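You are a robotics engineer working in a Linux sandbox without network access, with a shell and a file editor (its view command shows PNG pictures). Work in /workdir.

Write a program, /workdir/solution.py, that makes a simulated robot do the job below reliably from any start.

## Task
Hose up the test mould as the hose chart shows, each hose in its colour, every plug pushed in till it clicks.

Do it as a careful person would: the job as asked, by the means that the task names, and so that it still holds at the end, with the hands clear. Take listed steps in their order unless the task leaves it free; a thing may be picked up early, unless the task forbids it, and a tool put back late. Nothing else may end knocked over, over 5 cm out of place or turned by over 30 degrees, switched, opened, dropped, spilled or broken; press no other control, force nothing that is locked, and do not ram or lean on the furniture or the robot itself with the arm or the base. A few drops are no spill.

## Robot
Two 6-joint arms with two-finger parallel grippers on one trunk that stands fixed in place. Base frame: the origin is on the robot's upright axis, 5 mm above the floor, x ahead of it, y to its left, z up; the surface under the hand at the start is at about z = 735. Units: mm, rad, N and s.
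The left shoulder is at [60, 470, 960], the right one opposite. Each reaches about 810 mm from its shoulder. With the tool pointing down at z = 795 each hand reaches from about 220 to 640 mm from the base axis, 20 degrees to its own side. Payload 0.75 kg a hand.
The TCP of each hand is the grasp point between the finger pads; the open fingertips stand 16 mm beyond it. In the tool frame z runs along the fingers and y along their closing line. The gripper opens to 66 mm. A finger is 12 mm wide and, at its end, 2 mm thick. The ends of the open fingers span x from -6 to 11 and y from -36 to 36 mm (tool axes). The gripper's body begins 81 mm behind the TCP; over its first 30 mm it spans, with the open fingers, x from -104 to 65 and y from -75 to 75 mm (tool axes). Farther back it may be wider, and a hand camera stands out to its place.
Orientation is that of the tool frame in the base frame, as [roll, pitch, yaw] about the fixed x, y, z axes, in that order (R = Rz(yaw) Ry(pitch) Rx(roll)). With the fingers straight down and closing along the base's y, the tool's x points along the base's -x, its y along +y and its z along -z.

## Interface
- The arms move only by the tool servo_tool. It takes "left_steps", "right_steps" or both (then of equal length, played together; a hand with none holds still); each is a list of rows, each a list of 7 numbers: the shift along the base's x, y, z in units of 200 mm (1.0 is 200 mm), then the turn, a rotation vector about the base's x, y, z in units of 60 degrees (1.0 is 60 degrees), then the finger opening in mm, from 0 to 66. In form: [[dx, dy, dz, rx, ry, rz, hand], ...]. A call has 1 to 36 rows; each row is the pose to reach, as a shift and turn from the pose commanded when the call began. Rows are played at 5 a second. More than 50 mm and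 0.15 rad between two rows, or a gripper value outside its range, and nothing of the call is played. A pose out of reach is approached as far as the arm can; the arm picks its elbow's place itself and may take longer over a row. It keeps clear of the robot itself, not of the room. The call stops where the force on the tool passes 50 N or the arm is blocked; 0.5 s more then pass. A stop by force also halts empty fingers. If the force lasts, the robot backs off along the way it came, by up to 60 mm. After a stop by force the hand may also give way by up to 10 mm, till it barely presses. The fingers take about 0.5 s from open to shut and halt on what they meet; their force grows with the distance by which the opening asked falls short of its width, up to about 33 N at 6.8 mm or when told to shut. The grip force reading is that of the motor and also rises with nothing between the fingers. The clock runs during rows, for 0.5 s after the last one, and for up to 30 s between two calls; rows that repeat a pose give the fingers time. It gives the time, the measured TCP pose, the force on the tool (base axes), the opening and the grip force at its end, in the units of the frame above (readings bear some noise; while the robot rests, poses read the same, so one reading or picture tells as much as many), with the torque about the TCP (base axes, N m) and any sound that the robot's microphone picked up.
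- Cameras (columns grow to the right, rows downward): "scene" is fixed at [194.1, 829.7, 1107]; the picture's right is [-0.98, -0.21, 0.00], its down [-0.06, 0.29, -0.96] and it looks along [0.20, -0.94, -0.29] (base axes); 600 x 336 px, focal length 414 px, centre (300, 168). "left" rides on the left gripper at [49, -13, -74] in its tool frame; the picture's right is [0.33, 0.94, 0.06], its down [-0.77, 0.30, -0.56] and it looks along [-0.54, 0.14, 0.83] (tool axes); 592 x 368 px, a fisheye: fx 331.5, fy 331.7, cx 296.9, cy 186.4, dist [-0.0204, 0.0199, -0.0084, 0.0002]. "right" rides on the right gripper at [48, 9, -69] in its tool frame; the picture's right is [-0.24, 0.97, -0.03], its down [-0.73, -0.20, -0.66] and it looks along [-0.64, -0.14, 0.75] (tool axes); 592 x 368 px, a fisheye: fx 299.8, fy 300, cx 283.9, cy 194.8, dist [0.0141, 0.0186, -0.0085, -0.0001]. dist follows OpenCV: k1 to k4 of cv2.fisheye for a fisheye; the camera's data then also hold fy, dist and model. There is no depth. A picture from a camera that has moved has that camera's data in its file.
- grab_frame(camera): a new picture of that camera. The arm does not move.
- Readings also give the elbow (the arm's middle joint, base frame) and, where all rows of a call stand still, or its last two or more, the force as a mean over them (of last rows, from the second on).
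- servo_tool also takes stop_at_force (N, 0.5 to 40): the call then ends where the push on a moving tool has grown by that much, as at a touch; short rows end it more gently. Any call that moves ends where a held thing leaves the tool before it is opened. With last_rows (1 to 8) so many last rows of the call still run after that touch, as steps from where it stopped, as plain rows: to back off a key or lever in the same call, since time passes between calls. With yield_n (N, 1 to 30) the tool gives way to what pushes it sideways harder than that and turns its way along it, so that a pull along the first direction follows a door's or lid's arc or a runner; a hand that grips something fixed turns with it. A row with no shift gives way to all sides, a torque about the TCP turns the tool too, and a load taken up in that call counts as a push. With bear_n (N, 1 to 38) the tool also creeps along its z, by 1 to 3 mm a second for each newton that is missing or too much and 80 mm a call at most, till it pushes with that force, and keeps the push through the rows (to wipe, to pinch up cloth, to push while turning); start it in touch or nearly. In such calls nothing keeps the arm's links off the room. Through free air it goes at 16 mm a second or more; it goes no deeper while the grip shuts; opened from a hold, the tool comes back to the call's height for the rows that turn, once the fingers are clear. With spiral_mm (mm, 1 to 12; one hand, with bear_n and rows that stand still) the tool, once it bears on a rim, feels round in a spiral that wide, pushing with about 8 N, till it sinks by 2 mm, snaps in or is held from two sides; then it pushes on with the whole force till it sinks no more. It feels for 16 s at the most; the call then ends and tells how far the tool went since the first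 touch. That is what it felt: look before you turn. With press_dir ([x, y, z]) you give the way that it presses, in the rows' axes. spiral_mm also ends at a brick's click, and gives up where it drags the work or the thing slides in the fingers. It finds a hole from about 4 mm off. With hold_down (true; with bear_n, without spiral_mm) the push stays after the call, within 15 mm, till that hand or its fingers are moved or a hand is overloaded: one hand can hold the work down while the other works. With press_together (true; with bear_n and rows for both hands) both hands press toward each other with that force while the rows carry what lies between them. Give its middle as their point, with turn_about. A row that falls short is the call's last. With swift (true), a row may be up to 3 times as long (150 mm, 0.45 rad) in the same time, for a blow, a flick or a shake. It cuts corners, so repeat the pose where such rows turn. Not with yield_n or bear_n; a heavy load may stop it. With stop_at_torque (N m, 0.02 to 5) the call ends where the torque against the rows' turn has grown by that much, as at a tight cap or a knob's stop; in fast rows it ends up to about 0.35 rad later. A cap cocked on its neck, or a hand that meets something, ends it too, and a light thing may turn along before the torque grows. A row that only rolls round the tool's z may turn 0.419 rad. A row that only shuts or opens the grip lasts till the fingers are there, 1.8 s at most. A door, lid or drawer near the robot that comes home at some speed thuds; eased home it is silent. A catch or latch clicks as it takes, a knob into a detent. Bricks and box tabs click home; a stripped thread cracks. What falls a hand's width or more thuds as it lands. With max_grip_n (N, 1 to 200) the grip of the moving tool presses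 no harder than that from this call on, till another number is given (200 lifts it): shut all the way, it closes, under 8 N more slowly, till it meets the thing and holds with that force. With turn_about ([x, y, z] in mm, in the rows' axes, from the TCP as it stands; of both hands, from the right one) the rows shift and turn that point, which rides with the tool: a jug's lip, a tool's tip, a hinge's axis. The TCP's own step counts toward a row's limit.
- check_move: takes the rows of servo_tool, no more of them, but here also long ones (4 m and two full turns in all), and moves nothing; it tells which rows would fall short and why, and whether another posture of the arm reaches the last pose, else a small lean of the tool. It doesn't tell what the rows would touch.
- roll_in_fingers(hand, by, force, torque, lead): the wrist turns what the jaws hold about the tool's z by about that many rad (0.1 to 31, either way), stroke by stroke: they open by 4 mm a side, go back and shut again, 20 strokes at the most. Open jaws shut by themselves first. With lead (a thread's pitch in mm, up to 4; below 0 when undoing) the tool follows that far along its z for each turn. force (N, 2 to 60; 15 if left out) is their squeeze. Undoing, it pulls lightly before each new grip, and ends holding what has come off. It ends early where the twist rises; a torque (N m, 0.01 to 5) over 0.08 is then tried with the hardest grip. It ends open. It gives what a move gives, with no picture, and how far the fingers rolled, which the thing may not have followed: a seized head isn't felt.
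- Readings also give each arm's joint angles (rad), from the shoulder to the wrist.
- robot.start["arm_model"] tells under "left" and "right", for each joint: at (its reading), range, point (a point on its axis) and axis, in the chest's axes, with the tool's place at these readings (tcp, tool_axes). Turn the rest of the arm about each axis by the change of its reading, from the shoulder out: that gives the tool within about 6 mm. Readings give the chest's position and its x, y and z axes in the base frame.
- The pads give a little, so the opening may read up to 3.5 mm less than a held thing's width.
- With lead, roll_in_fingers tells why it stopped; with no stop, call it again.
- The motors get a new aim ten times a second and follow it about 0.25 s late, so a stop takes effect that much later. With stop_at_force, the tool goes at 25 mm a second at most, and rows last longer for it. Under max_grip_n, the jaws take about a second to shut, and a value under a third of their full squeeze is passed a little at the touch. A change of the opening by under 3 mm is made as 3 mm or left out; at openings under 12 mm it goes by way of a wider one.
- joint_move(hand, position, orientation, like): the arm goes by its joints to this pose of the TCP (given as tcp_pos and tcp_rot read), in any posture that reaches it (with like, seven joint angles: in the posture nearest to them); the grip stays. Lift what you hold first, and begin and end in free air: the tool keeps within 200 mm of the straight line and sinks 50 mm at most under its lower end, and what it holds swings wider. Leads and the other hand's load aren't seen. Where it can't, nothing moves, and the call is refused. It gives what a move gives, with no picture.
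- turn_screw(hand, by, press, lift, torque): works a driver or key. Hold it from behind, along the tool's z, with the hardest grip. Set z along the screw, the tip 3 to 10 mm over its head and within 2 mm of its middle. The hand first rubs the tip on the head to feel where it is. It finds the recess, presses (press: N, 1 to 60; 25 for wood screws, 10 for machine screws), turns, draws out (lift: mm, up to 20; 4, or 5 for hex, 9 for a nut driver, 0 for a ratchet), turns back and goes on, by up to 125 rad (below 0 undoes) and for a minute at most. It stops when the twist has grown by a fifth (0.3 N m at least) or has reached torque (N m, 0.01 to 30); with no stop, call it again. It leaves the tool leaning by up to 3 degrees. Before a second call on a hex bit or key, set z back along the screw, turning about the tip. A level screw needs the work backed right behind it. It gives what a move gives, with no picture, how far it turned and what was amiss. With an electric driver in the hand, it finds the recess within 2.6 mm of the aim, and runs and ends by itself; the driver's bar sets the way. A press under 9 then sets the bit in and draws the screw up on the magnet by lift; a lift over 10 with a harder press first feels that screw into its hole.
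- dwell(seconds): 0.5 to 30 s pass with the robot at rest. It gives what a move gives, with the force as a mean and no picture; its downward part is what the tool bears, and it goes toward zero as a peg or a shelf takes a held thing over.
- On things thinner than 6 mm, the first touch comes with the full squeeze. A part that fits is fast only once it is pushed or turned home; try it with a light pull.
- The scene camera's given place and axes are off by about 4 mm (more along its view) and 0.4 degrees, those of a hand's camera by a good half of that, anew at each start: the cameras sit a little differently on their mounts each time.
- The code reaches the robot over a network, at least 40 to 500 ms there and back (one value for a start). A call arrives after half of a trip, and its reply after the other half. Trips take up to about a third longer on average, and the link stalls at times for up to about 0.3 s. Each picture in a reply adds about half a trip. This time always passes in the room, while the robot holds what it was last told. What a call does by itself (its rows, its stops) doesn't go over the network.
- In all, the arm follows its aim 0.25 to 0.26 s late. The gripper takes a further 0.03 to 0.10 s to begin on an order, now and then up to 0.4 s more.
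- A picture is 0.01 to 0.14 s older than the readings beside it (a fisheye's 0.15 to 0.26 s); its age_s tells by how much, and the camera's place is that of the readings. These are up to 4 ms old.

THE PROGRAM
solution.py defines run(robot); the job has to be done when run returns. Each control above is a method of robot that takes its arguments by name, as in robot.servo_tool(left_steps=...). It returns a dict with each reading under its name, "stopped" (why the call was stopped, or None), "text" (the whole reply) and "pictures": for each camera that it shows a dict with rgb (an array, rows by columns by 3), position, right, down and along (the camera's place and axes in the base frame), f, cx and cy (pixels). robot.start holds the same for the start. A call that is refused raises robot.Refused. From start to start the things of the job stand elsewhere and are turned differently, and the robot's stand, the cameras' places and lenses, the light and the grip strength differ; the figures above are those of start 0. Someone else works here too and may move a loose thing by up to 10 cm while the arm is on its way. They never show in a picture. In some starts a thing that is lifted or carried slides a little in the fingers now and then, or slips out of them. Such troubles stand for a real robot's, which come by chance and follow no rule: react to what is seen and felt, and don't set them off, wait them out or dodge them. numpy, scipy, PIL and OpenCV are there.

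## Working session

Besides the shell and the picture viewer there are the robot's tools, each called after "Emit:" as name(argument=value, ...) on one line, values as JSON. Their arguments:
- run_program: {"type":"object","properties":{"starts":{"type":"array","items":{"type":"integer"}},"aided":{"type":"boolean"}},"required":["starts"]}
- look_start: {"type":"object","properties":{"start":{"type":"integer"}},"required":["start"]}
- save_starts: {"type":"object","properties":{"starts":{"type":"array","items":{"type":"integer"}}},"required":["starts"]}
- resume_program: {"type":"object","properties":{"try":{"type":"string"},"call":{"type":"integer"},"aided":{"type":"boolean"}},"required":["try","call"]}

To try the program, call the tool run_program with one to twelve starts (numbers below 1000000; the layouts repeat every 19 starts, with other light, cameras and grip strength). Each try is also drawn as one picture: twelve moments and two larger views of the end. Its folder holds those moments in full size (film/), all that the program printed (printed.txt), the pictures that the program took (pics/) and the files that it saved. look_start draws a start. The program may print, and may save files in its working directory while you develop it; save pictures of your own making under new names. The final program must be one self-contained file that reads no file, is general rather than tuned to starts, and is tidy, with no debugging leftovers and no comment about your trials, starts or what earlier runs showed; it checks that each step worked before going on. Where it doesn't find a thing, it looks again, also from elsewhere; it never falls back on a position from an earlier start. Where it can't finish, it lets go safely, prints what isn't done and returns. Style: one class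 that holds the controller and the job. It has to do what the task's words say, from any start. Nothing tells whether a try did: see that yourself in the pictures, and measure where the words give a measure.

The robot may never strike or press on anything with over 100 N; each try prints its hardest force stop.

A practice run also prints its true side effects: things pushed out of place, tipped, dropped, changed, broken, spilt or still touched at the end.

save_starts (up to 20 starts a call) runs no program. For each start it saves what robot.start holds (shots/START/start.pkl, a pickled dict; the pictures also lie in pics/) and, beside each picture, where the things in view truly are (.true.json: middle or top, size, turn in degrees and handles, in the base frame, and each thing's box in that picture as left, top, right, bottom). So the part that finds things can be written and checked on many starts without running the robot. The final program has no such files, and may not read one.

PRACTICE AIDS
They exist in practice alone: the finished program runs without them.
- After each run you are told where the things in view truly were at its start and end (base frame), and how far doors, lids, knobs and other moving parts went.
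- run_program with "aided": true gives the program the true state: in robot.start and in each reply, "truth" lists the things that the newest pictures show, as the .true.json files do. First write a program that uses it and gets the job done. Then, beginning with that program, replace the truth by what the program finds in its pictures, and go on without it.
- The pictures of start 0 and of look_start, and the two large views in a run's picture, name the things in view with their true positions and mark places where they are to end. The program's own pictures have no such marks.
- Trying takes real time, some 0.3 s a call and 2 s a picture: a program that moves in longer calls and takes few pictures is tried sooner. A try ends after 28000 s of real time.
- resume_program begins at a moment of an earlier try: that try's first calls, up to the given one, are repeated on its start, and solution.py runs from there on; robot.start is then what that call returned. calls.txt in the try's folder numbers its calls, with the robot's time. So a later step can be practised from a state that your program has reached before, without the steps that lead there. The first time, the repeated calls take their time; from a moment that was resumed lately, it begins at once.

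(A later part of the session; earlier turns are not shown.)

```bash
cd /workdir && cat src/00_head.py src/10_kin.py src/20_motion.py src/30_cam.py
```

```text
"""Hose up the test mould: A-1 and B-3 in blue, 2-5 in yellow, 4-C and 6-D in red."""
import itertools
from collections import Counter, namedtuple
from dataclasses import dataclass, replace

import cv2
import numpy as np
from scipy import ndimage, sparse
from scipy.optimize import least_squares, minimize
from scipy.sparse.csgraph import connected_components
from scipy.spatial import cKDTree
from scipy.spatial.transform import Rotation

CHART = {"A1": "blue", "B3": "blue", "25": "yellow", "4C": "red", "6D": "red"}
SOCKETS = "AB123456CD"                                   # from the robot's left to its right
SOCKET_PITCH, SOCKET_HEIGHT = 52.6, 47.5                 # at a scale of 1, like the plug's sizes
MOULD_BOX = (15, -178, -60), (200, 178, 43)
BLOCK_BOX = (16, -62, -60), (85, 62, 38)
SOCKET_BOX = (-1, -12, -12), (20, 12, 12)
PLUGGED_BOX = (-33, -11, -11), (20, 11, 11)
COLOURS, YELLOW = ("blue", "yellow", "red"), 1
PLUG_RADIUS, NUT_END, NIPPLE_END = 8.5, 21.0, 34.0       # the ends as seen from the sleeve's middle
PLUG_PARTS = [(-24, -10, 3.8, 0), (-10.7, 10.7, 8.3, 0),  # hose, sleeve, nut and nipple: from and to
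              (10.7, 21.0, 8.7, 1), (21.0, 34.0, 3.8, 1)]  # where along the plug, radius, is it brass
EDGE = np.array([-0.0071, 0.0014])                       # rad inside an outline where its colour begins and is full
AREA = (80.0, -680.0), (700.0, 680.0)                     # in which hoses are looked for
CELL = np.array([2.0, 2.0, 6.0])                         # of the hose map
HOSE_RADIUS, HOSE_LENGTH = 3.8, 387.0                    # the length from plug to plug
WORST_HOSE = 26.0                                        # the highest cost of a course that is believed
STATIONS = (100, -15), (290, 0), (480, 0)                 # of the survey: y and heading, for the left hand
ROW_VIEWS = [(0, 230, -30, 0, -10), (40, 170, 10, 25, -15), (110, 160, -35, 10, 0),  # place along the row,
             (130, 170, 40, 20, -10), (200, 240, 0, -10, 10),                        # distance, heading,
             (255, 160, -20, 15, 15), (255, 170, 35, 15, -10)]                       # pitch and roll
AIMS = (0, 0.5), (0, 3), (0, -2), (2.5, 0.5), (-2.5, 0.5)  # left of and above the bore, try by try
PUSH_FORCES = 3, 6, 9, 12, 15, 19, 23, 27, 31, 35, 39
HANDS = ("left", "right")
SIDE = {"left": 1, "right": -1}
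JOINTS = [0, 1, 3, 4, 5, 6]                              # the readings that are real joints
JOINT_PLAY = np.array([3.5, 13, 10, 2, 2, 4]) / 1000     # rad by which friction lets a joint trail
JOINT_GIVE = np.array([13, 3.5, 4.4, 18, 7, 50]) / 1e6    # rad by which a joint yields to 1 N mm
ERROR_SPREAD = np.r_[np.radians([0.4] * 3 + [2.5] * 3), [0.8] * 3, np.radians([0.3] * 3), [4.0] * 3]
WRIST_PLAY = np.radians(0.4)                             # by which a wrist joint sits anew in each pose
RAY_NOISE = 0.003                                        # rad by which a ray may miss its landmark
FINGER_CORNER = np.array([7.6, 34.0, 17.6])              # of an open fingertip, in the tool frame
HOLD = np.array([5.0, 0.0, 8.5])                         # where a plug's axis passes between the pads
FINGER_SHAPE = (17, 10, 0, 2), (-63, 24, -25, 37)        # z, greatest and least x, thickness: tip and root
UP = np.array([0.0, 0.0, 1.0])


def unit(v):
    return v / np.maximum(np.linalg.norm(v, axis=-1, keepdims=True), 1e-9)


def turn(rotvec):
    """Rotation matrices of rotation vectors."""
    rotvec = np.asarray(rotvec, float)
    return Rotation.from_rotvec(rotvec.reshape(-1, 3)).as_matrix().reshape(rotvec.shape + (3,))


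def rotvec(matrix):
    return Rotation.from_matrix(matrix).as_rotvec()


def apply(matrix, v):
    return np.einsum("...ij,...j->...i", matrix, v)


def wrap(angle):
    return (angle + np.pi) % (2 * np.pi) - np.pi


def ramp(value, zero, one):
    return np.clip((value - zero) / (one - zero), 0, 1)


def peaks(values, size, least):
    """Indices of the local maxima, highest first."""
    found = np.argwhere((values == ndimage.maximum_filter(values, size)) & (values > least))
    return sorted(map(tuple, found), key=lambda index: -values[index])


def descend(misfit, size, rounds=12):
    """Gauss-Newton from zero for unknowns in about mm; gives them and what misfit is left."""
    x = np.zeros(size)
    for _ in range(rounds):
        miss = misfit(x)
        slope = np.array([(misfit(x + dx) - miss) / 0.05 for dx in 0.05 * np.eye(size)])
        step = np.linalg.lstsq(slope @ slope.T, slope @ miss, rcond=None)[0]
        x -= step / max(1, np.abs(step).max() / 2)
        if np.abs(step).max() < 0.08:
            break
    return x, miss


def level(heading):
    """The level unit vector of a heading."""
    return np.stack([np.cos(heading), np.sin(heading), np.zeros_like(heading)], -1)


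def tool_axes(heading, pitch, roll=0.0):
    """Fingers down, then leant forward by pitch, rolled about the heading and turned to it."""
    x, y, z = np.eye(3)
    return (turn(np.multiply.outer(heading, z)) @ turn(np.multiply.outer(roll, x))
            @ turn(np.multiply.outer(pitch, -y)) @ np.diag([-1.0, 1.0, -1.0]))


@dataclass(eq=False)
class Plug:
    """A plug's colour (an index into COLOURS), the middle of its sleeve and the way it points."""
    colour: int
    place: np.ndarray
    heading: float
    tilt: float = 0.0
    score: float = 0.0
    socket: str = ""                                     # in which it sits, if any

    @property
    def axis(self):
        return level(self.heading) * np.cos(self.tilt) + UP * np.sin(self.tilt)

    def moved(self, pos, axes):
        """The plug, given in a frame that has this pose, as it lies outside of that frame."""
        x, y, z = axes @ self.axis
        return replace(self, place=pos + axes @ self.place, heading=np.arctan2(y, x), tilt=np.arcsin(z))

    def nudged(self, x):
        """The plug shifted and turned by five amounts in about mm."""
        return replace(self, place=self.place + x[:3], heading=self.heading + x[3] / 20, tilt=self.tilt + x[4] / 20)


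Hose = namedtuple("Hose", "ends course cost")
Step = namedtuple("Step", "hose plug socket hand pitch strain rank")


class HoseJob:
    """Controller and job. Poses are true poses in the base frame unless called 'read'."""

    def __init__(self, robot):
        self.robot = robot
        self.reply = robot.start
        self.chain = {h: self.read_chain(h) for h in HANDS}
        self.mount = {h: self.read_mount(h) for h in HANDS}
        self.seat = {h: np.zeros(3) for h in HANDS}      # how far the camera sits off its stated place
        self.errors = {h: np.zeros(15) for h in HANDS}   # joint offsets, camera shift and turn, arm shift
        self.play = {h: JOINT_PLAY.copy() for h in HANDS}
        self.slack = {h: np.zeros(6) for h in HANDS}     # how far each joint trails its command
        self.opening = {h: 66.0 for h in HANDS}
        self.free = {}                                   # pixels that the open fingers leave free
        self.ground = {}                                 # the table's colour to each camera
        self.sockets, self.heading = {}, 0.0             # the faces' middles, and the way into them
        self.filled = set()                              # the sockets in which a plug has clicked
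        self.failures = Counter()                        # by socket
        self.table, self.scale = 742.0, 1.0              # first guesses, till the sockets are found

    # ---------------------------------------------------------------- kinematics

    def read_chain(self, hand):
        """The arm's axes, points and tool pose with all joints at zero."""
        model = self.robot.start["arm_model"][hand]
        chest = np.array(self.robot.start["chest position"])
        axes = unit(np.array(model["axis"])[JOINTS])
        points = np.vstack([np.array(model["point"])[JOINTS], model["tcp"]]) + chest
        tool = turn(rotvec(np.array(model["tool_axes"]).T))
        for j, angle in enumerate(np.array(model["at"])[JOINTS]):
            back = turn(-angle * axes[j])
            axes[j:] = axes[j:] @ back.T
            points[j:] = points[j] + (points[j:] - points[j]) @ back.T
            tool = back @ tool
        return dict(axes=axes, points=points, tool=tool, range=np.array(model["range"])[JOINTS])

    def read_mount(self, hand):
        """The camera's stated place and axes in the tool frame."""
        pos, axes = self.forward(hand, np.array(self.robot.start["arm_model"][hand]["at"])[JOINTS])
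        picture = self.robot.start["pictures"][hand]
        return axes.T @ (picture["position"] - pos), axes.T @ self.stated_axes(picture)

    @staticmethod
    def stated_axes(picture):
        return turn(rotvec(np.column_stack([picture["right"], picture["down"], picture["along"]])))

    def forward(self, hand, q):
        """Tool position and axes for joint angles (any number of leading dimensions)."""
        chain = self.chain[hand]
        pos, axes = chain["points"][6], chain["tool"]
        for j in range(5, -1, -1):
            step = turn(q[..., j, None] * chain["axes"][j])
            pos = chain["points"][j] + apply(step, pos - chain["points"][j])
            axes = step @ axes
        return pos, axes

    def inverse(self, hand, pos, axes):
        """Joint angles, elbow up and wrist bent down; the elbow is straight where out of reach."""
        chain = self.chain[hand]
        a, p = chain["axes"], chain["points"]
        ahead = unit(np.cross(a[1], UP))
        upper, fore = (complex(v @ UP, v @ ahead) for v in (p[2] - p[1], p[4] - p[2]))
        reach = pos - apply(axes, chain["tool"].T @ (p[6] - p[4])) - p[1]
        q0 = np.arctan2(reach @ np.cross(a[0], ahead), reach @ ahead)
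        span = reach[..., 2] + 1j * np.hypot(reach[..., 0], reach[..., 1])
        cos_bend = (abs(span) ** 2 - abs(upper) ** 2 - abs(fore) ** 2) / (2 * abs(upper * fore))
        q2 = np.arccos(np.clip(cos_bend, -1, 1)) - np.angle(fore / upper)
        q1 = np.angle(span / (upper + fore * np.exp(1j * q2)))
        arm = turn(np.multiply.outer(q0, a[0])) @ turn(np.multiply.outer(q1 + q2, a[1]))
        basis = np.column_stack([np.cross(a[4], a[3]), a[4], a[3]])
        m = basis.T @ np.swapaxes(arm, -1, -2) @ axes @ chain["tool"].T @ basis
        q3 = np.arctan2(m[..., 1, 2], m[..., 0, 2])
        q4 = np.arctan2(np.hypot(m[..., 0, 2], m[..., 1, 2]), m[..., 2, 2])
        q5 = np.arctan2(m[..., 2, 1], -m[..., 2, 0]) * np.sign(a[5] @ a[3])
        return np.stack([q0, q1, q2, q3, q4, q5], -1)

    def pose_at(self, hand, joints, errors=None):
        """The true tool pose at these read joint angles."""
        errors = self.errors[hand] if errors is None else errors
        pos, axes = self.forward(hand, joints + errors[:6])
        return pos + errors[12:], axes

    def joints_for(self, hand, pos, axes):
        """The joint angles that are read at this true tool pose."""
        return self.inverse(hand, pos - self.errors[hand][12:], axes) - self.errors[hand][:6]

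    def room(self, hand, pos, axes):
        """Rad left to the nearest joint limit, the straight elbow or the straight wrist."""
        q = self.joints_for(hand, pos, axes)
        low, high = self.chain[hand]["range"].T.copy()
        low[2:5], high[3] = (0.3, -2.1, 0.15), 2.1
        return np.minimum(q - low, high - q - 0.03).min(-1)

    def read_joints(self, hand):
        axes = Rotation.from_euler("xyz", self.reply[hand + "_tcp_rot"]).as_matrix()
        return self.inverse(hand, np.array(self.reply[hand + "_tcp_pos"]), axes)

    def pose(self, hand):
        return self.pose_at(hand, self.read_joints(hand))

    def force(self, hand):
        return np.array(self.reply[hand + "_wrist_force"])

    def width(self, hand):
        return self.reply[hand + "_grip_width"]

    # ---------------------------------------------------------------- motion

    def send(self, hand, commands, opening=None, **options):
        """Play joint commands (read angles, one per row); tells whether all rows were played."""
        pos0, axes0 = self.forward(hand, self.read_joints(hand) + self.slack[hand])
        pos, axes = self.forward(hand, commands)
        if opening is not None:
            self.opening[hand] = float(opening)
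        rows = np.column_stack([(pos - pos0) / 200, rotvec(axes @ axes0.T) / np.radians(60),
                                np.full(len(pos), self.opening[hand])])
        self.reply = self.robot.servo_tool(**{hand + "_steps": rows.tolist()}, **options)
        if self.reply["stopped"]:
            self.slack[hand] = np.zeros(6)
        return not self.reply["stopped"] and "out of reach" not in self.reply["text"]

    def follow(self, hand, path, opening=None, rest=1, **options):
        """Go through read joint angles, one set per row, leading each joint by its friction."""
        play = self.play[hand]
        for part in np.array_split(path, len(path) // 30 + 1):
            slack = aim = self.slack[hand]
            last, commands = self.read_joints(hand), []
            for q in [*part] + rest * [part[-1]]:
                moves = np.abs(q - last) > 0.0015
                aim = np.where(moves, np.sign(q - last) * play, aim)
                slack = slack + np.clip(aim - slack, -play, play)
                last = np.where(moves, q, last)
                commands.append(last + slack)
            if not self.send(hand, np.array(commands), opening, **options):
                return False
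            self.slack[hand] = slack
        return True

    def route(self, hand, start, end, step):
        """Joint angles, a row apart, from pose to pose: straight if the joints allow it."""
        shift, swing = end[0] - start[0], rotvec(end[1] @ start[1].T)
        part = np.linspace(0, 1, 200)[:, None]
        pos, axes = start[0] + part * shift, turn(part * swing) @ start[1]
        path, room = self.joints_for(hand, pos, axes), self.room(hand, pos, axes)
        if room.min() < min(room[0], room[-1], 0.05) - 0.02:
            path = path[0] + part * (path[-1] - path[0])
            pos, axes = self.pose_at(hand, path)
        rows = np.max([np.linalg.norm(np.diff(pos, axis=0), axis=1) / step,
                       np.linalg.norm(rotvec(axes[1:] @ np.swapaxes(axes[:-1], 1, 2)), axis=1) / 0.1,
                       np.abs(np.diff(path, axis=0)).max(1) / 0.18], axis=0)
        rows = np.r_[0, np.cumsum(rows + 1e-9)]
        marks = np.linspace(0, rows[-1], int(rows[-1]) + 2)[1:]
        return np.column_stack([np.interp(marks, rows, q) for q in path.T])

    def move(self, hand, *poses, step=32.0, opening=None, **options):
        """Go through the poses; tells whether the tool got to the last one unhindered."""
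        corners = [self.pose(hand), *poses]
        path = np.vstack([self.route(hand, a, b, step) for a, b in zip(corners, corners[1:])])
        return self.follow(hand, path, opening, **options)

    def trim(self, hand, pos, axes, within=1.3, tries=4):
        """Work off what friction and sag have left between the tool and a pose."""
        for _ in range(tries):
            at, at_axes = self.pose(hand)
            self.note('trim', (at - pos).round(1), np.degrees(rotvec(at_axes @ axes.T)).round(1), (self.play[hand] * 1e3).round(1))  #D
            if np.linalg.norm(at - pos) < within and np.linalg.norm(rotvec(at_axes @ axes.T)) < 0.02:
                return True
            before, slack = self.read_joints(hand), self.slack[hand]
            wanted = self.joints_for(hand, pos, axes) - before
            if not self.move(hand, (pos, axes), rest=3):
                return False
            short = (wanted - (self.read_joints(hand) - before)) * np.sign(wanted)
            reversed_ = (np.abs(wanted) > 0.0015) & (slack * np.sign(wanted) < -0.8 * self.play[hand])
            play = np.clip(self.play[hand] + [0.25, 0.25, 0.25, 0, 0, 0] * short * reversed_, 0.4 * JOINT_PLAY, 1.8 * JOINT_PLAY)
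            self.slack[hand] *= play / self.play[hand]
            self.play[hand] = play
        return False

    def give(self, hand, point, force):
        """How far the joints trail their commands when a point of the tool pushes with this force."""
        pos, axes = self.pose_at(hand, self.read_joints(hand) + 1e-4 * np.eye(7, 6))
        places = pos + axes @ point
        return JOINT_GIVE * ((places[:6] - places[6]) @ force) / 1e-4

    def lean(self, hand, command, rows=4):
        """Ease the joints' commands over to these, with the tool in touch."""
        start = self.read_joints(hand) + self.slack[hand]
        if self.send(hand, np.vstack([np.linspace(start, command, rows + 1)[1:], command, command])):
            self.slack[hand] = command - self.read_joints(hand)

    def stay(self, hand, rows, opening=None, **options):
        return self.send(hand, np.tile(self.read_joints(hand) + self.slack[hand], (rows, 1)), opening, **options)

    # ---------------------------------------------------------------- cameras

    def look(self, hand):
        """A picture of the hand's camera, with the read joint angles at which it was taken."""
        view = dict(self.robot.grab_frame(camera=hand)["pictures"][hand], hand=hand, opening=self.width(hand))
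        axes = self.stated_axes(view) @ self.mount[hand][1].T
        view["joints"] = self.inverse(hand, view["position"] - axes @ self.mount[hand][0], axes)
        return view

    def camera_at(self, hand, joints, errors=None):
        errors = self.errors[hand] if errors is None else errors
        pos, axes = self.pose_at(hand, joints, errors)
        place, lean = self.mount[hand]
        return pos + apply(axes, place + self.seat[hand] + errors[6:9]), axes @ turn(errors[9:12]) @ lean

    def camera(self, view):
        return self.camera_at(view["hand"], view["joints"])

    @staticmethod
    def lens(view, angle):
        """Fisheye radius per radian off the axis."""
        return np.polyval([*view["dist"][::-1], 1.0], angle ** 2)

    def project(self, view, points):
        """Pixels (column, row) of points."""
        place, axes = self.camera(view)
        local = (points - place) @ axes
        off = np.maximum(np.hypot(local[..., 0], local[..., 1]), 1e-9)
        angle = np.minimum(np.arctan2(off, local[..., 2]), 1.5)
        gain = (angle * self.lens(view, angle) / off)[..., None]
        return local[..., :2] * gain * [view["f"], view["fy"]] + [view["cx"] - 0.5, view["cy"] - 0.5]

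    def local_rays(self, view, pixels):
        """Unit rays through pixels, in the camera's axes."""
        xy = (np.asarray(pixels) + 0.5 - [view["cx"], view["cy"]]) / [view["f"], view["fy"]]
        angle = radius = np.linalg.norm(xy, axis=-1, keepdims=True)
        for _ in range(6):
            angle = radius / self.lens(view, angle)
        return np.concatenate([unit(xy) * np.sin(angle), np.cos(angle)], -1)

    def on_plane(self, view, pixels, point, normal=UP):
        """Where the rays through pixels meet a plane."""
        place, axes = self.camera(view)
        rays = self.local_rays(view, pixels) @ axes.T
        return place + rays * (((point - place) @ normal) / (rays @ normal))[..., None]

    def sample(self, view, image, points):
        """Values of an image of this view at a grid of points; zero outside the picture."""
        return cv2.remap(image, self.project(view, points).astype(np.float32), None, cv2.INTER_LINEAR)

    def viewpoint(self, hand, target, distance, heading, pitch, roll=0.0):
        """The reachable pose nearest to the wished lean that shows the target between the fingers."""
        steps = np.radians(np.arange(-40, 41, 8))
        change = np.array(list(itertools.product(steps, repeat=3)))
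        axes = tool_axes(*(change + [heading, pitch, roll]).T)
        place = self.mount[hand][0]
        pos = target - axes @ (place + distance * unit([0, 0, 14] - place))
        lack = np.maximum(0.15 - self.room(hand, pos, axes), 0)
        low = np.maximum(self.table + 122 - pos[:, 2], 0)
        cost = change ** 2 @ [0.5, 1, 1] + 30 * lack + 0.1 * low
        best = np.argmin(cost)
        return (pos[best], axes[best]), cost[best]

    def look_at(self, hand, target, distance, heading, pitch, roll=0.0):
        self.move(hand, self.viewpoint(hand, target, distance, heading, pitch, roll)[0], opening=66, rest=5)
        return self.look(hand)
```

```bash
cd /workdir && cat src/40_calib.py src/50_row.py src/55_bench.py src/60_plugs.py
```

```text
    # ---------------------------------------------------------------- calibration

    def learn_fingers(self, hand, views):
        """Mask the open fingers: they stay dark and grey wherever the camera looks."""
        chroma = np.percentile([np.ptp(cv2.blur(v["rgb"], (3, 3)), axis=2) for v in views], 80, axis=0)
        free = cv2.medianBlur((chroma > 22).astype(np.uint8), 7)
        self.free[hand] = cv2.erode(free, np.ones((7, 7), np.uint8))

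    def learn_seat(self, hand, views):
        """Tell from the corners of the open fingertips how far the camera sits off its stated place."""
        view = views[0]
        green = np.percentile([v["rgb"] @ [-0.5, 1, 0] for v in views], 85, axis=0).astype(np.float32)
        (pos, axes), place = self.pose_at(hand, view["joints"]), self.camera(view)[0]
        x, y = np.mgrid[-8:26:0.1, 20:48:0.1]
        rays, corners = [], []
        for side in (-1, 1):
            grid = pos + np.dstack([x, side * y, np.full_like(x, FINGER_CORNER[2])]) @ axes.T
            seen = self.sample(view, green, grid)
            corner = np.argmax(np.where(seen < np.percentile(seen, [10, 70]) @ [0.65, 0.35], x - 0.6 * y, -99))
            rays.append(unit(grid.reshape(-1, 3)[corner] - place))
            corners.append(pos + axes @ (FINGER_CORNER * [1, side, 1]) - place)
        fit = least_squares(lambda shift: (unit(corners - axes @ shift) - rays).ravel(), np.zeros(3))
        self.note('seat', hand, fit.x, np.abs(fit.fun).max())  #D
        if np.abs(fit.fun).max() < 0.006:
            self.seat[hand] += fit.x

    def find_features(self, view):
        if "rays" not in view:
            mask = cv2.erode(self.free[view["hand"]], np.ones((7, 7), np.uint8))
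            grey = cv2.cvtColor(view["rgb"], cv2.COLOR_RGB2GRAY)
            spots, looks = cv2.SIFT_create(600, contrastThreshold=0.015).detectAndCompute(grey, mask)
            looks = np.zeros((0, 128), np.float32) if looks is None else looks
            view["rays"] = self.local_rays(view, np.reshape([s.pt for s in spots], (-1, 2)) - 0.25)
            view["looks"] = unit(np.sqrt(looks))

    def match(self, a, b, gate):
        """Camera rays of the features that look alike in two views and meet within the gate."""
        (place_a, axes_a), (place_b, axes_b) = self.camera(a), self.camera(b)
        base = np.linalg.norm(place_b - place_a)
        if min(len(a["rays"]), len(b["rays"])) < 8 or base < 30:
            return np.zeros((0, 2, 3))
        rays_a, rays_b, across = a["rays"] @ axes_a.T, b["rays"] @ axes_b.T, unit(place_b - place_a)
        angle_a, angle_b = np.arccos(rays_a @ across)[:, None], np.arccos(rays_b @ across)
        meet = np.abs(unit(np.cross(across, rays_a)) @ rays_b.T) < gate
        meet &= (angle_b - angle_a > -gate) & (angle_b - angle_a < 1.3)
        apart = np.where(meet, np.sqrt(np.maximum(2 - 2 * a["looks"] @ b["looks"].T, 0)), 0.6)
        nearest, k = np.partition(apart, 1, axis=1), apart.argmin(1)
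        sure = (nearest[:, 0] < 0.75 * nearest[:, 1]) & (apart.argmin(0)[k] == np.arange(len(k)))
        return np.stack([a["rays"][sure], b["rays"][k[sure]]], 1)

    def calibrate(self, views):
        """Fit the arms' errors and each view's wrist play so that the rays to shared features meet.

        Gives the number of features that bear out each view."""
        for view in views:
            self.find_features(view)
        joints = np.array([view.setdefault("read", view["joints"]) for view in views])
        is_left = np.array([view["hand"] == "left" for view in views])
        pairs = list(itertools.combinations(range(len(views)), 2))
        spread = np.r_[ERROR_SPREAD, ERROR_SPREAD, np.full(3 * len(views), WRIST_PLAY)]

        def unpack(x):
            left, right, play = np.split(x * spread, [15, 30])
            return dict(left=left, right=right), joints + np.pad(play.reshape(-1, 3), ((0, 0), (3, 0)))

        def misses(x):
            errors, played = unpack(x)
            left, right = (self.camera_at(h, played, errors[h]) for h in HANDS)
            place = np.where(is_left[:, None], left[0], right[0])[owners]
            rays = apply(np.where(is_left[:, None, None], left[1], right[1])[owners], local)
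            normals = np.cross((place[:, 1] - place[:, 0])[:, None], rays)
            return (normals[:, 0] * rays[:, 1]).sum(1) / np.sqrt((normals ** 2).sum((1, 2))) / RAY_NOISE

        x = np.r_[self.errors["left"], self.errors["right"], np.zeros(3 * len(views))] / spread
        for gate in (0.15, 0.06, 0.02):
            found = [self.match(views[m], views[n], gate) for m, n in pairs]
            local, owners = np.concatenate(found), np.repeat(pairs, [len(f) for f in found], axis=0)
            for tolerance in np.maximum(np.geomspace(0.6, 0.06, 10) * gate / RAY_NOISE, 1.0):
                miss = misses(x)
                trust = 1 / (1 + (miss / tolerance) ** 2)
                slope = np.array([trust * (misses(x + dx) - miss) / 1e-3 for dx in 1e-3 * np.eye(len(x))])
                x -= np.linalg.solve(slope @ slope.T + tolerance ** 2 * np.eye(len(x)),
                                     slope @ (trust * miss) + tolerance ** 2 * x)
            self.errors, played = unpack(x)
            for view, q in zip(views, played):
                view["joints"] = q
        self.cal = dict(sd=np.sqrt(np.diag(np.linalg.inv(slope @ slope.T + np.eye(len(x))))) * spread, miss=np.abs(misses(x)), owners=owners, left=is_left[owners])  #D
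        return np.bincount(owners[np.abs(misses(x)) < 1].ravel(), minlength=len(views))

    # ---------------------------------------------------------------- colours

    def learn_table_colour(self, hand, views):
        x, y = np.mgrid[200:460:10.0, -500:500:10.0]
        grid = np.dstack([x, y, np.full_like(x, self.table)])
        seen = [self.sample(v, v["rgb"], grid)[self.sample(v, self.free[hand], grid) > 0] for v in views]
        self.ground[hand] = np.median(unit(np.vstack(seen) + 1.0), axis=0)

    def colours(self, view):
        """How blue, how yellow or brassy, and how red each pixel is, from 0 to 1."""
        if "colours" not in view:
            rgb = cv2.GaussianBlur(view["rgb"].astype(np.float32), (0, 0), 0.6) + 6
            hue, vivid, _ = cv2.split(cv2.cvtColor(rgb / np.float32(self.ground[view["hand"]]), cv2.COLOR_RGB2HSV))
            vivid *= 1 + ramp(rgb[..., 2], 235, 258)
            vivid = ramp(vivid, 0.14, 0.5) * ramp(np.ptp(rgb, axis=2) / rgb.max(2), 0.1, 0.3)
            view["hue"] = hue = (hue + 60) % 360 - 60
            red = ramp(hue, -30, -18) * ramp(hue, 14, 8) * ramp(rgb[..., 0] / rgb[..., 1], 1.0, 1.5)
            shares = [ramp(hue, 195, 210) * ramp(hue, 285, 265), ramp(hue, 8, 14) * ramp(hue, 75, 55), red]
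            view["colours"] = np.dstack(shares) * vivid[..., None]
        return view["colours"]

    def colour_map(self, views, grid):
        """The views' colours at an even, level grid of points, the sharpest view counting most."""
        coarse = cv2.resize(grid, None, fx=0.2, fy=0.2)
        total, weights = 0, 1e-4
        for view in views:
            sight = self.camera(view)[0] - coarse
            sharp = 300 * sight[..., 2] / (sight ** 2).sum(-1)
            pixels, weight = (cv2.resize(np.float32(a), grid.shape[1::-1]) for a in (self.project(view, coarse), sharp ** 4))
            weight = (weight * cv2.remap(self.unhidden(view), pixels, None, cv2.INTER_NEAREST))[..., None]
            total = total + weight * cv2.remap(self.colours(view), pixels, None, cv2.INTER_LINEAR)
            weights = weights + weight
        return total / weights

    # ---------------------------------------------------------------- sockets

    def find_blocks(self, views):
        """Rough middle and heading of the row of sockets, from the blue and the red block."""
        x, y = np.mgrid[380:800:5.0, -620:620:5.0]
        grid = np.dstack([x, y, np.full_like(x, self.table + SOCKET_HEIGHT)])
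        filled = cv2.blur(self.colour_map(views, grid), (19, 13))
        best, found = 0.8, None
        for a, b in itertools.product(peaks(filled[..., 0], 21, 0.3), peaks(filled[..., 2], 21, 0.3)):
            span = grid[a] - grid[b]
            heading, score = np.arctan2(-span[0], span[1]), filled[a][0] + filled[b][2]
            if 380 < np.linalg.norm(span) < 640 and abs(heading) < 0.5 and score > best:
                best, found = score, ((grid[a] + grid[b]) / 2 - 50 * level(heading), heading)
        return found

    def bore_likeness(self, view, grid, step):
        """How much the view looks like a bore with its pale rim at each point of an upright grid."""
        reach = int(8 / step)
        radius = step * np.hypot(*np.mgrid[-reach:reach + 1, -reach:reach + 1])
        bore = np.interp(radius, [3.3, 4.5, 5.7], [0, 1, 0.55]).astype(np.float32)
        pixels = self.project(view, grid).astype(np.float32)
        grey = cv2.remap(np.log(view["rgb"] @ np.float32([0.6, 0.2, 0.2]) + 20), pixels, None, cv2.INTER_LINEAR)
        free = cv2.remap(self.past_fingers(view), pixels, None, cv2.INTER_NEAREST)
        return np.pad(cv2.matchTemplate(grey, bore, cv2.TM_CCOEFF_NORMED), reach), cv2.erode(free, np.ones((reach, reach)))

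    def find_sockets(self, views, middle, heading):
        """Fit the row of ten sockets to the bores that the views agree on; tells whether all are there."""
        ahead, left = level(heading), level(heading + np.pi / 2)
        steps = np.array([1.5 * ahead, UP, left])
        corner = middle - 54 * ahead - 40 * UP - 380 * left
        grid = corner + np.moveaxis(np.indices((73, 81, 761)), 0, -1) @ steps
        votes, weights = 0, 0.4
        for view in views:
            sight = grid[36, 40] - self.camera(view)[0]
            weight = np.clip(250 * (sight @ ahead) / (sight ** 2).sum(1), 0, 1.2) ** 2
            if weight.max() > 0.25:
                likeness, free = self.bore_likeness(view, np.vstack(grid), 1.0)
                votes, weights = votes + likeness * free * weight, weights + free * weight
        votes = np.reshape(votes / weights, grid.shape[:3])

        def row(x):
            offsets = np.cumsum([x[5] / 2, x[5], x[5], x[6], x[7]])
            along = level(x[3] / 300 + np.pi / 2) + UP * x[4] / 300
            return x[:3] + np.outer(np.r_[offsets[::-1], -offsets], along)

        def support(x):
            return ndimage.map_coordinates(votes, np.linalg.solve(steps.T, (row(x) - corner).T), order=1)

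        guesses = []
        for a, b in itertools.permutations([grid[p] for p in peaks(votes, (21, 15, 15), 0.2)[:30]], 2):
            span = np.linalg.norm(a - b)
            for m, n in itertools.combinations(range(6), 2):
                if n - m >= 3 and 42 < (a - b) @ left / (n - m) < 62:
                    centre = a + (b - a) * (2.5 - m) / (n - m)
                    lean = 300 * np.array([np.arctan2(b[0] - a[0], a[1] - b[1]), (a[2] - b[2]) / span])
                    guesses.append(np.r_[centre, lean, span / (n - m)])
        guesses.sort(key=lambda x: -support(np.r_[x, 0, 0])[2:8].sum())
        fits = []
        for guess in guesses[:4]:
            x = max((np.r_[guess, gap, pitch] for gap in range(75, 125) for pitch in range(46, 70)),
                    key=lambda x: support(x).sum())
            fits.append(minimize(lambda x: -support(x).sum(), x, method="Nelder-Mead",
                                 options=dict(initial_simplex=x + np.eye(9, 8))))
        if not fits:
            return False
        x = min(fits, key=lambda fit: fit.fun).x
        self.note('row', x, support(x))  #D
        self.sockets, self.heading = dict(zip(SOCKETS, row(x))), x[3] / 300
        self.scale = x[5] / SOCKET_PITCH
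        self.table = x[2] - SOCKET_HEIGHT * self.scale
        self.votes = [grid[p] for p in peaks(votes, (21, 15, 15), 0.2)[:30]]  #D
        return support(x).min() > 0.15 and support(x).mean() > 0.3

    def row_frame(self):
        """The middle of the row of sockets, and as columns the ways into them, to their left and up."""
        return (self.sockets["3"] + self.sockets["4"]) / 2, turn(self.heading * UP)

    def solids(self):
        """Lowest and highest corners, in the row's frame, of the mould, the blocks and the sockets."""
        middle, axes = self.row_frame()
        at = {name: (place - middle) @ axes for name, place in self.sockets.items()}
        boxes = [np.array(MOULD_BOX) * self.scale]
        boxes += [(at[a] + at[b]) / 2 + np.array(BLOCK_BOX) * self.scale for a, b in ("AB", "CD")]
        boxes += [at[name] + np.array(PLUGGED_BOX if name in self.filled else SOCKET_BOX) * self.scale for name in SOCKETS]
        return np.array(boxes)

    def clearance(self, points):
        """The distance from points to the nearest solid."""
        middle, axes = self.row_frame()
        local = (points - middle) @ axes
        return np.min([np.maximum(low - local, local - high).max(-1) for low, high in self.solids()], axis=0)

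    def blank(self, view, mask, corners):
        """Blank a box, given by its eight corners, in a mask of the view."""
        for face in ((0, 1, 3, 2), (4, 5, 7, 6), (1, 3, 7, 5), (0, 1, 5, 4), (2, 3, 7, 6)):
            edges = np.linspace(corners[list(face)], corners[np.roll(face, -1)], 12, axis=1)
            cv2.fillPoly(mask, [self.project(view, np.vstack(edges)).round().astype(np.int32)], 0)

    def past_fingers(self, view):
        """The pixels in which no finger is seen."""
        if view["opening"] > 60:
            return self.free[view["hand"]]
        pos, axes = self.pose_at(view["hand"], view["joints"])
        mask = np.ones(view["rgb"].shape[:2], np.uint8)
        for side in (-1, 1):
            corners = [[x, side * (view["opening"] / 2 + y), z] for z, back, front, thick in FINGER_SHAPE
                       for x in (back, front) for y in (0.15 * thick - 0.5, 1.5 * thick + 1)]
            self.blank(view, mask, pos + corners @ axes.T)
        return mask

    def unhidden(self, view):
        """The pixels in which neither a finger nor a solid is seen."""
        if not self.sockets:
            return self.past_fingers(view)
        if "unhidden" not in view:
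            middle, axes = self.row_frame()
            view["unhidden"] = self.past_fingers(view).copy()
            for box in self.solids():
                self.blank(view, view["unhidden"], middle + list(itertools.product(*box.T)) @ axes.T)
        return view["unhidden"]

    # ---------------------------------------------------------------- plugs

    def spot_plugs(self, views, low, high):
        """What may be loose plugs within a box on the table, by their outline from above, the clearest first."""
        x, y = np.mgrid[low[0]:high[0]:1.0, low[1]:high[1]:1.0]
        grid = np.dstack([x, y, np.full_like(x, self.table + PLUG_RADIUS + 1)])
        shares = self.colour_map(views, grid)
        headings = np.radians(np.arange(-180, 180, 8))
        plugs = []
        for colour in range(3):
            thick = cv2.GaussianBlur(shares[..., colour], (0, 0), 4.5 * self.scale)
            spots = 2 * np.argwhere((thick > 0.66)[::2, ::2])

            def cover(share, alongs, offs):
                local = self.scale * np.add.outer(alongs, 1j * np.outer([-1, 1], offs)).ravel()
                at = (spots @ [1, 1j])[:, None, None] + np.outer(np.exp(1j * headings), local)
                return ndimage.map_coordinates(shares[..., share], [at.real, at.imag], order=0).mean(-1)

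            sleeve = cover(colour, [-7, 0, 8], [5.5]) * (1 - 0.5 * cover(colour, [-17], [8]))
            brass = (cover(1, [16], [1.5, 6]) + 0.1) * cover(1, [25, 30], [1])
            score = sleeve * np.sqrt(brass) * (1 - 0.5 * cover(1, [30], [9])) * (1 - 0.7 * cover(1, [41], [1, 4]))
            best, heading = np.zeros((2, *x.shape))
            best[tuple(spots.T)], heading[tuple(spots.T)] = score.max(1), headings[score.argmax(1)]
            plugs += [Plug(colour, grid[p], heading[p], score=best[p]) for p in peaks(best, 19, 0.25)]
        return sorted(plugs, key=lambda plug: -plug.score)

    def draw_plug(self, plug, place, rays):
        """How much of each ray from a place meets the plug's coloured parts, and its brass."""
        axis, sight = plug.axis, plug.place - place
        slant = rays @ axis
        flat = np.sqrt(1 - slant ** 2)
        off = np.abs(rays @ np.cross(axis, sight)) / flat / self.scale
        along = ((rays @ sight - slant * (sight @ axis)) * slant / flat ** 2 - sight @ axis) / self.scale
        edge = np.linalg.norm(sight) * EDGE
        drawn = np.zeros((len(rays), 2))
        for back, front, radius, brass in sorted(PLUG_PARTS, key=lambda part: -abs(part[0] + part[1] + 2 * sight @ axis)):
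            chord = np.abs(slant) / flat * np.sqrt(np.maximum(radius ** 2 - off ** 2, 0))
            cover = ramp(np.minimum(radius - off, flat * (np.minimum(along - back, front - along) + chord)), *edge)
            drawn += cover[:, None] * (np.eye(2)[brass] - drawn)
        return drawn

    def compare_plug(self, plug, view, held=False):
        """A function that tells how a plug near this one differs from the view, pixel by pixel.

        Fingers and solids may hide a loose plug; to a held one they are a backdrop of any colour."""
        place, axes = self.camera(view)
        free = self.unhidden(view)
        ends = self.project(view, plug.place + np.outer([-12, 28], plug.axis)).astype(int)
        near = cv2.line(np.zeros_like(free), *ends.tolist(), 1, int(30 * view["f"] / np.linalg.norm(plug.place - place)) + 1)
        pixels = np.nonzero(near if held else near & free)
        rays = self.local_rays(view, np.column_stack(pixels[::-1])) @ axes.T
        shares, hue = self.colours(view)[pixels], view["hue"][pixels]
        seen = shares[:, [plug.colour, YELLOW]]
        if plug.colour == YELLOW and (seen > 0.8).any():
            brassy = ramp(hue - np.percentile(hue[seen[:, 0] > 0.8], 60), -4, -8)
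            seen *= np.column_stack([1 - brassy, brassy])
        weight = 1 - shares.sum(1, keepdims=True) + seen.sum(1, keepdims=True)
        plain = free[pixels][:, None]

        def misfit(other):
            drawn = self.draw_plug(other, place, rays)
            return (weight * (drawn - seen * np.maximum(plain, drawn.sum(1, keepdims=True)))).ravel()

        return misfit

    def shown(self, view, plug):
        """How sharply the view shows the whole plug."""
        sight = self.camera(view)[0] - plug.place
        line = plug.place + np.outer(np.linspace(-14, 36, 12), plug.axis)
        free = self.sample(view, self.unhidden(view), line[None]).mean()
        return free ** 2 * 300 * np.linalg.norm(np.cross(sight, plug.axis)) / (sight @ sight)

    def fit_plug(self, plug, views):
        """The spotted plug in the pose that best matches the sharpest views, scored by that match."""
        views = sorted((v for v in views if self.shown(v, plug) > 0.1), key=lambda v: -self.shown(v, plug))[:4]
        if not views:
            return replace(plug, score=0.0)
        checks = [self.compare_plug(plug, view) for view in views]

        def misfit(x):
            other = plug.nudged(x)
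            lying = [0.3 * (other.place[2] - self.table - PLUG_RADIUS * self.scale), 20 * other.tilt]
            return np.concatenate([*(check(other) for check in checks), lying, 0.05 * x])

        x, miss = descend(misfit, 5)
        return replace(plug.nudged(x), score=plug.score * (1 - np.mean(miss ** 2) / 0.15))

    def find_plugs(self, views, low, high):
        """The loose plugs within a box on the table, the best match first."""
        fitted = [self.fit_plug(plug, views) for plug in self.spot_plugs(views, low, high)[:40]]
        plugs = []
        for plug in sorted(fitted, key=lambda plug: -plug.score):
            if plug.score > 0.1 and all(np.linalg.norm(plug.place + 6 * plug.axis - other.place - 6 * other.axis) > 12 for other in plugs):
                plugs.append(plug)
        return plugs
```

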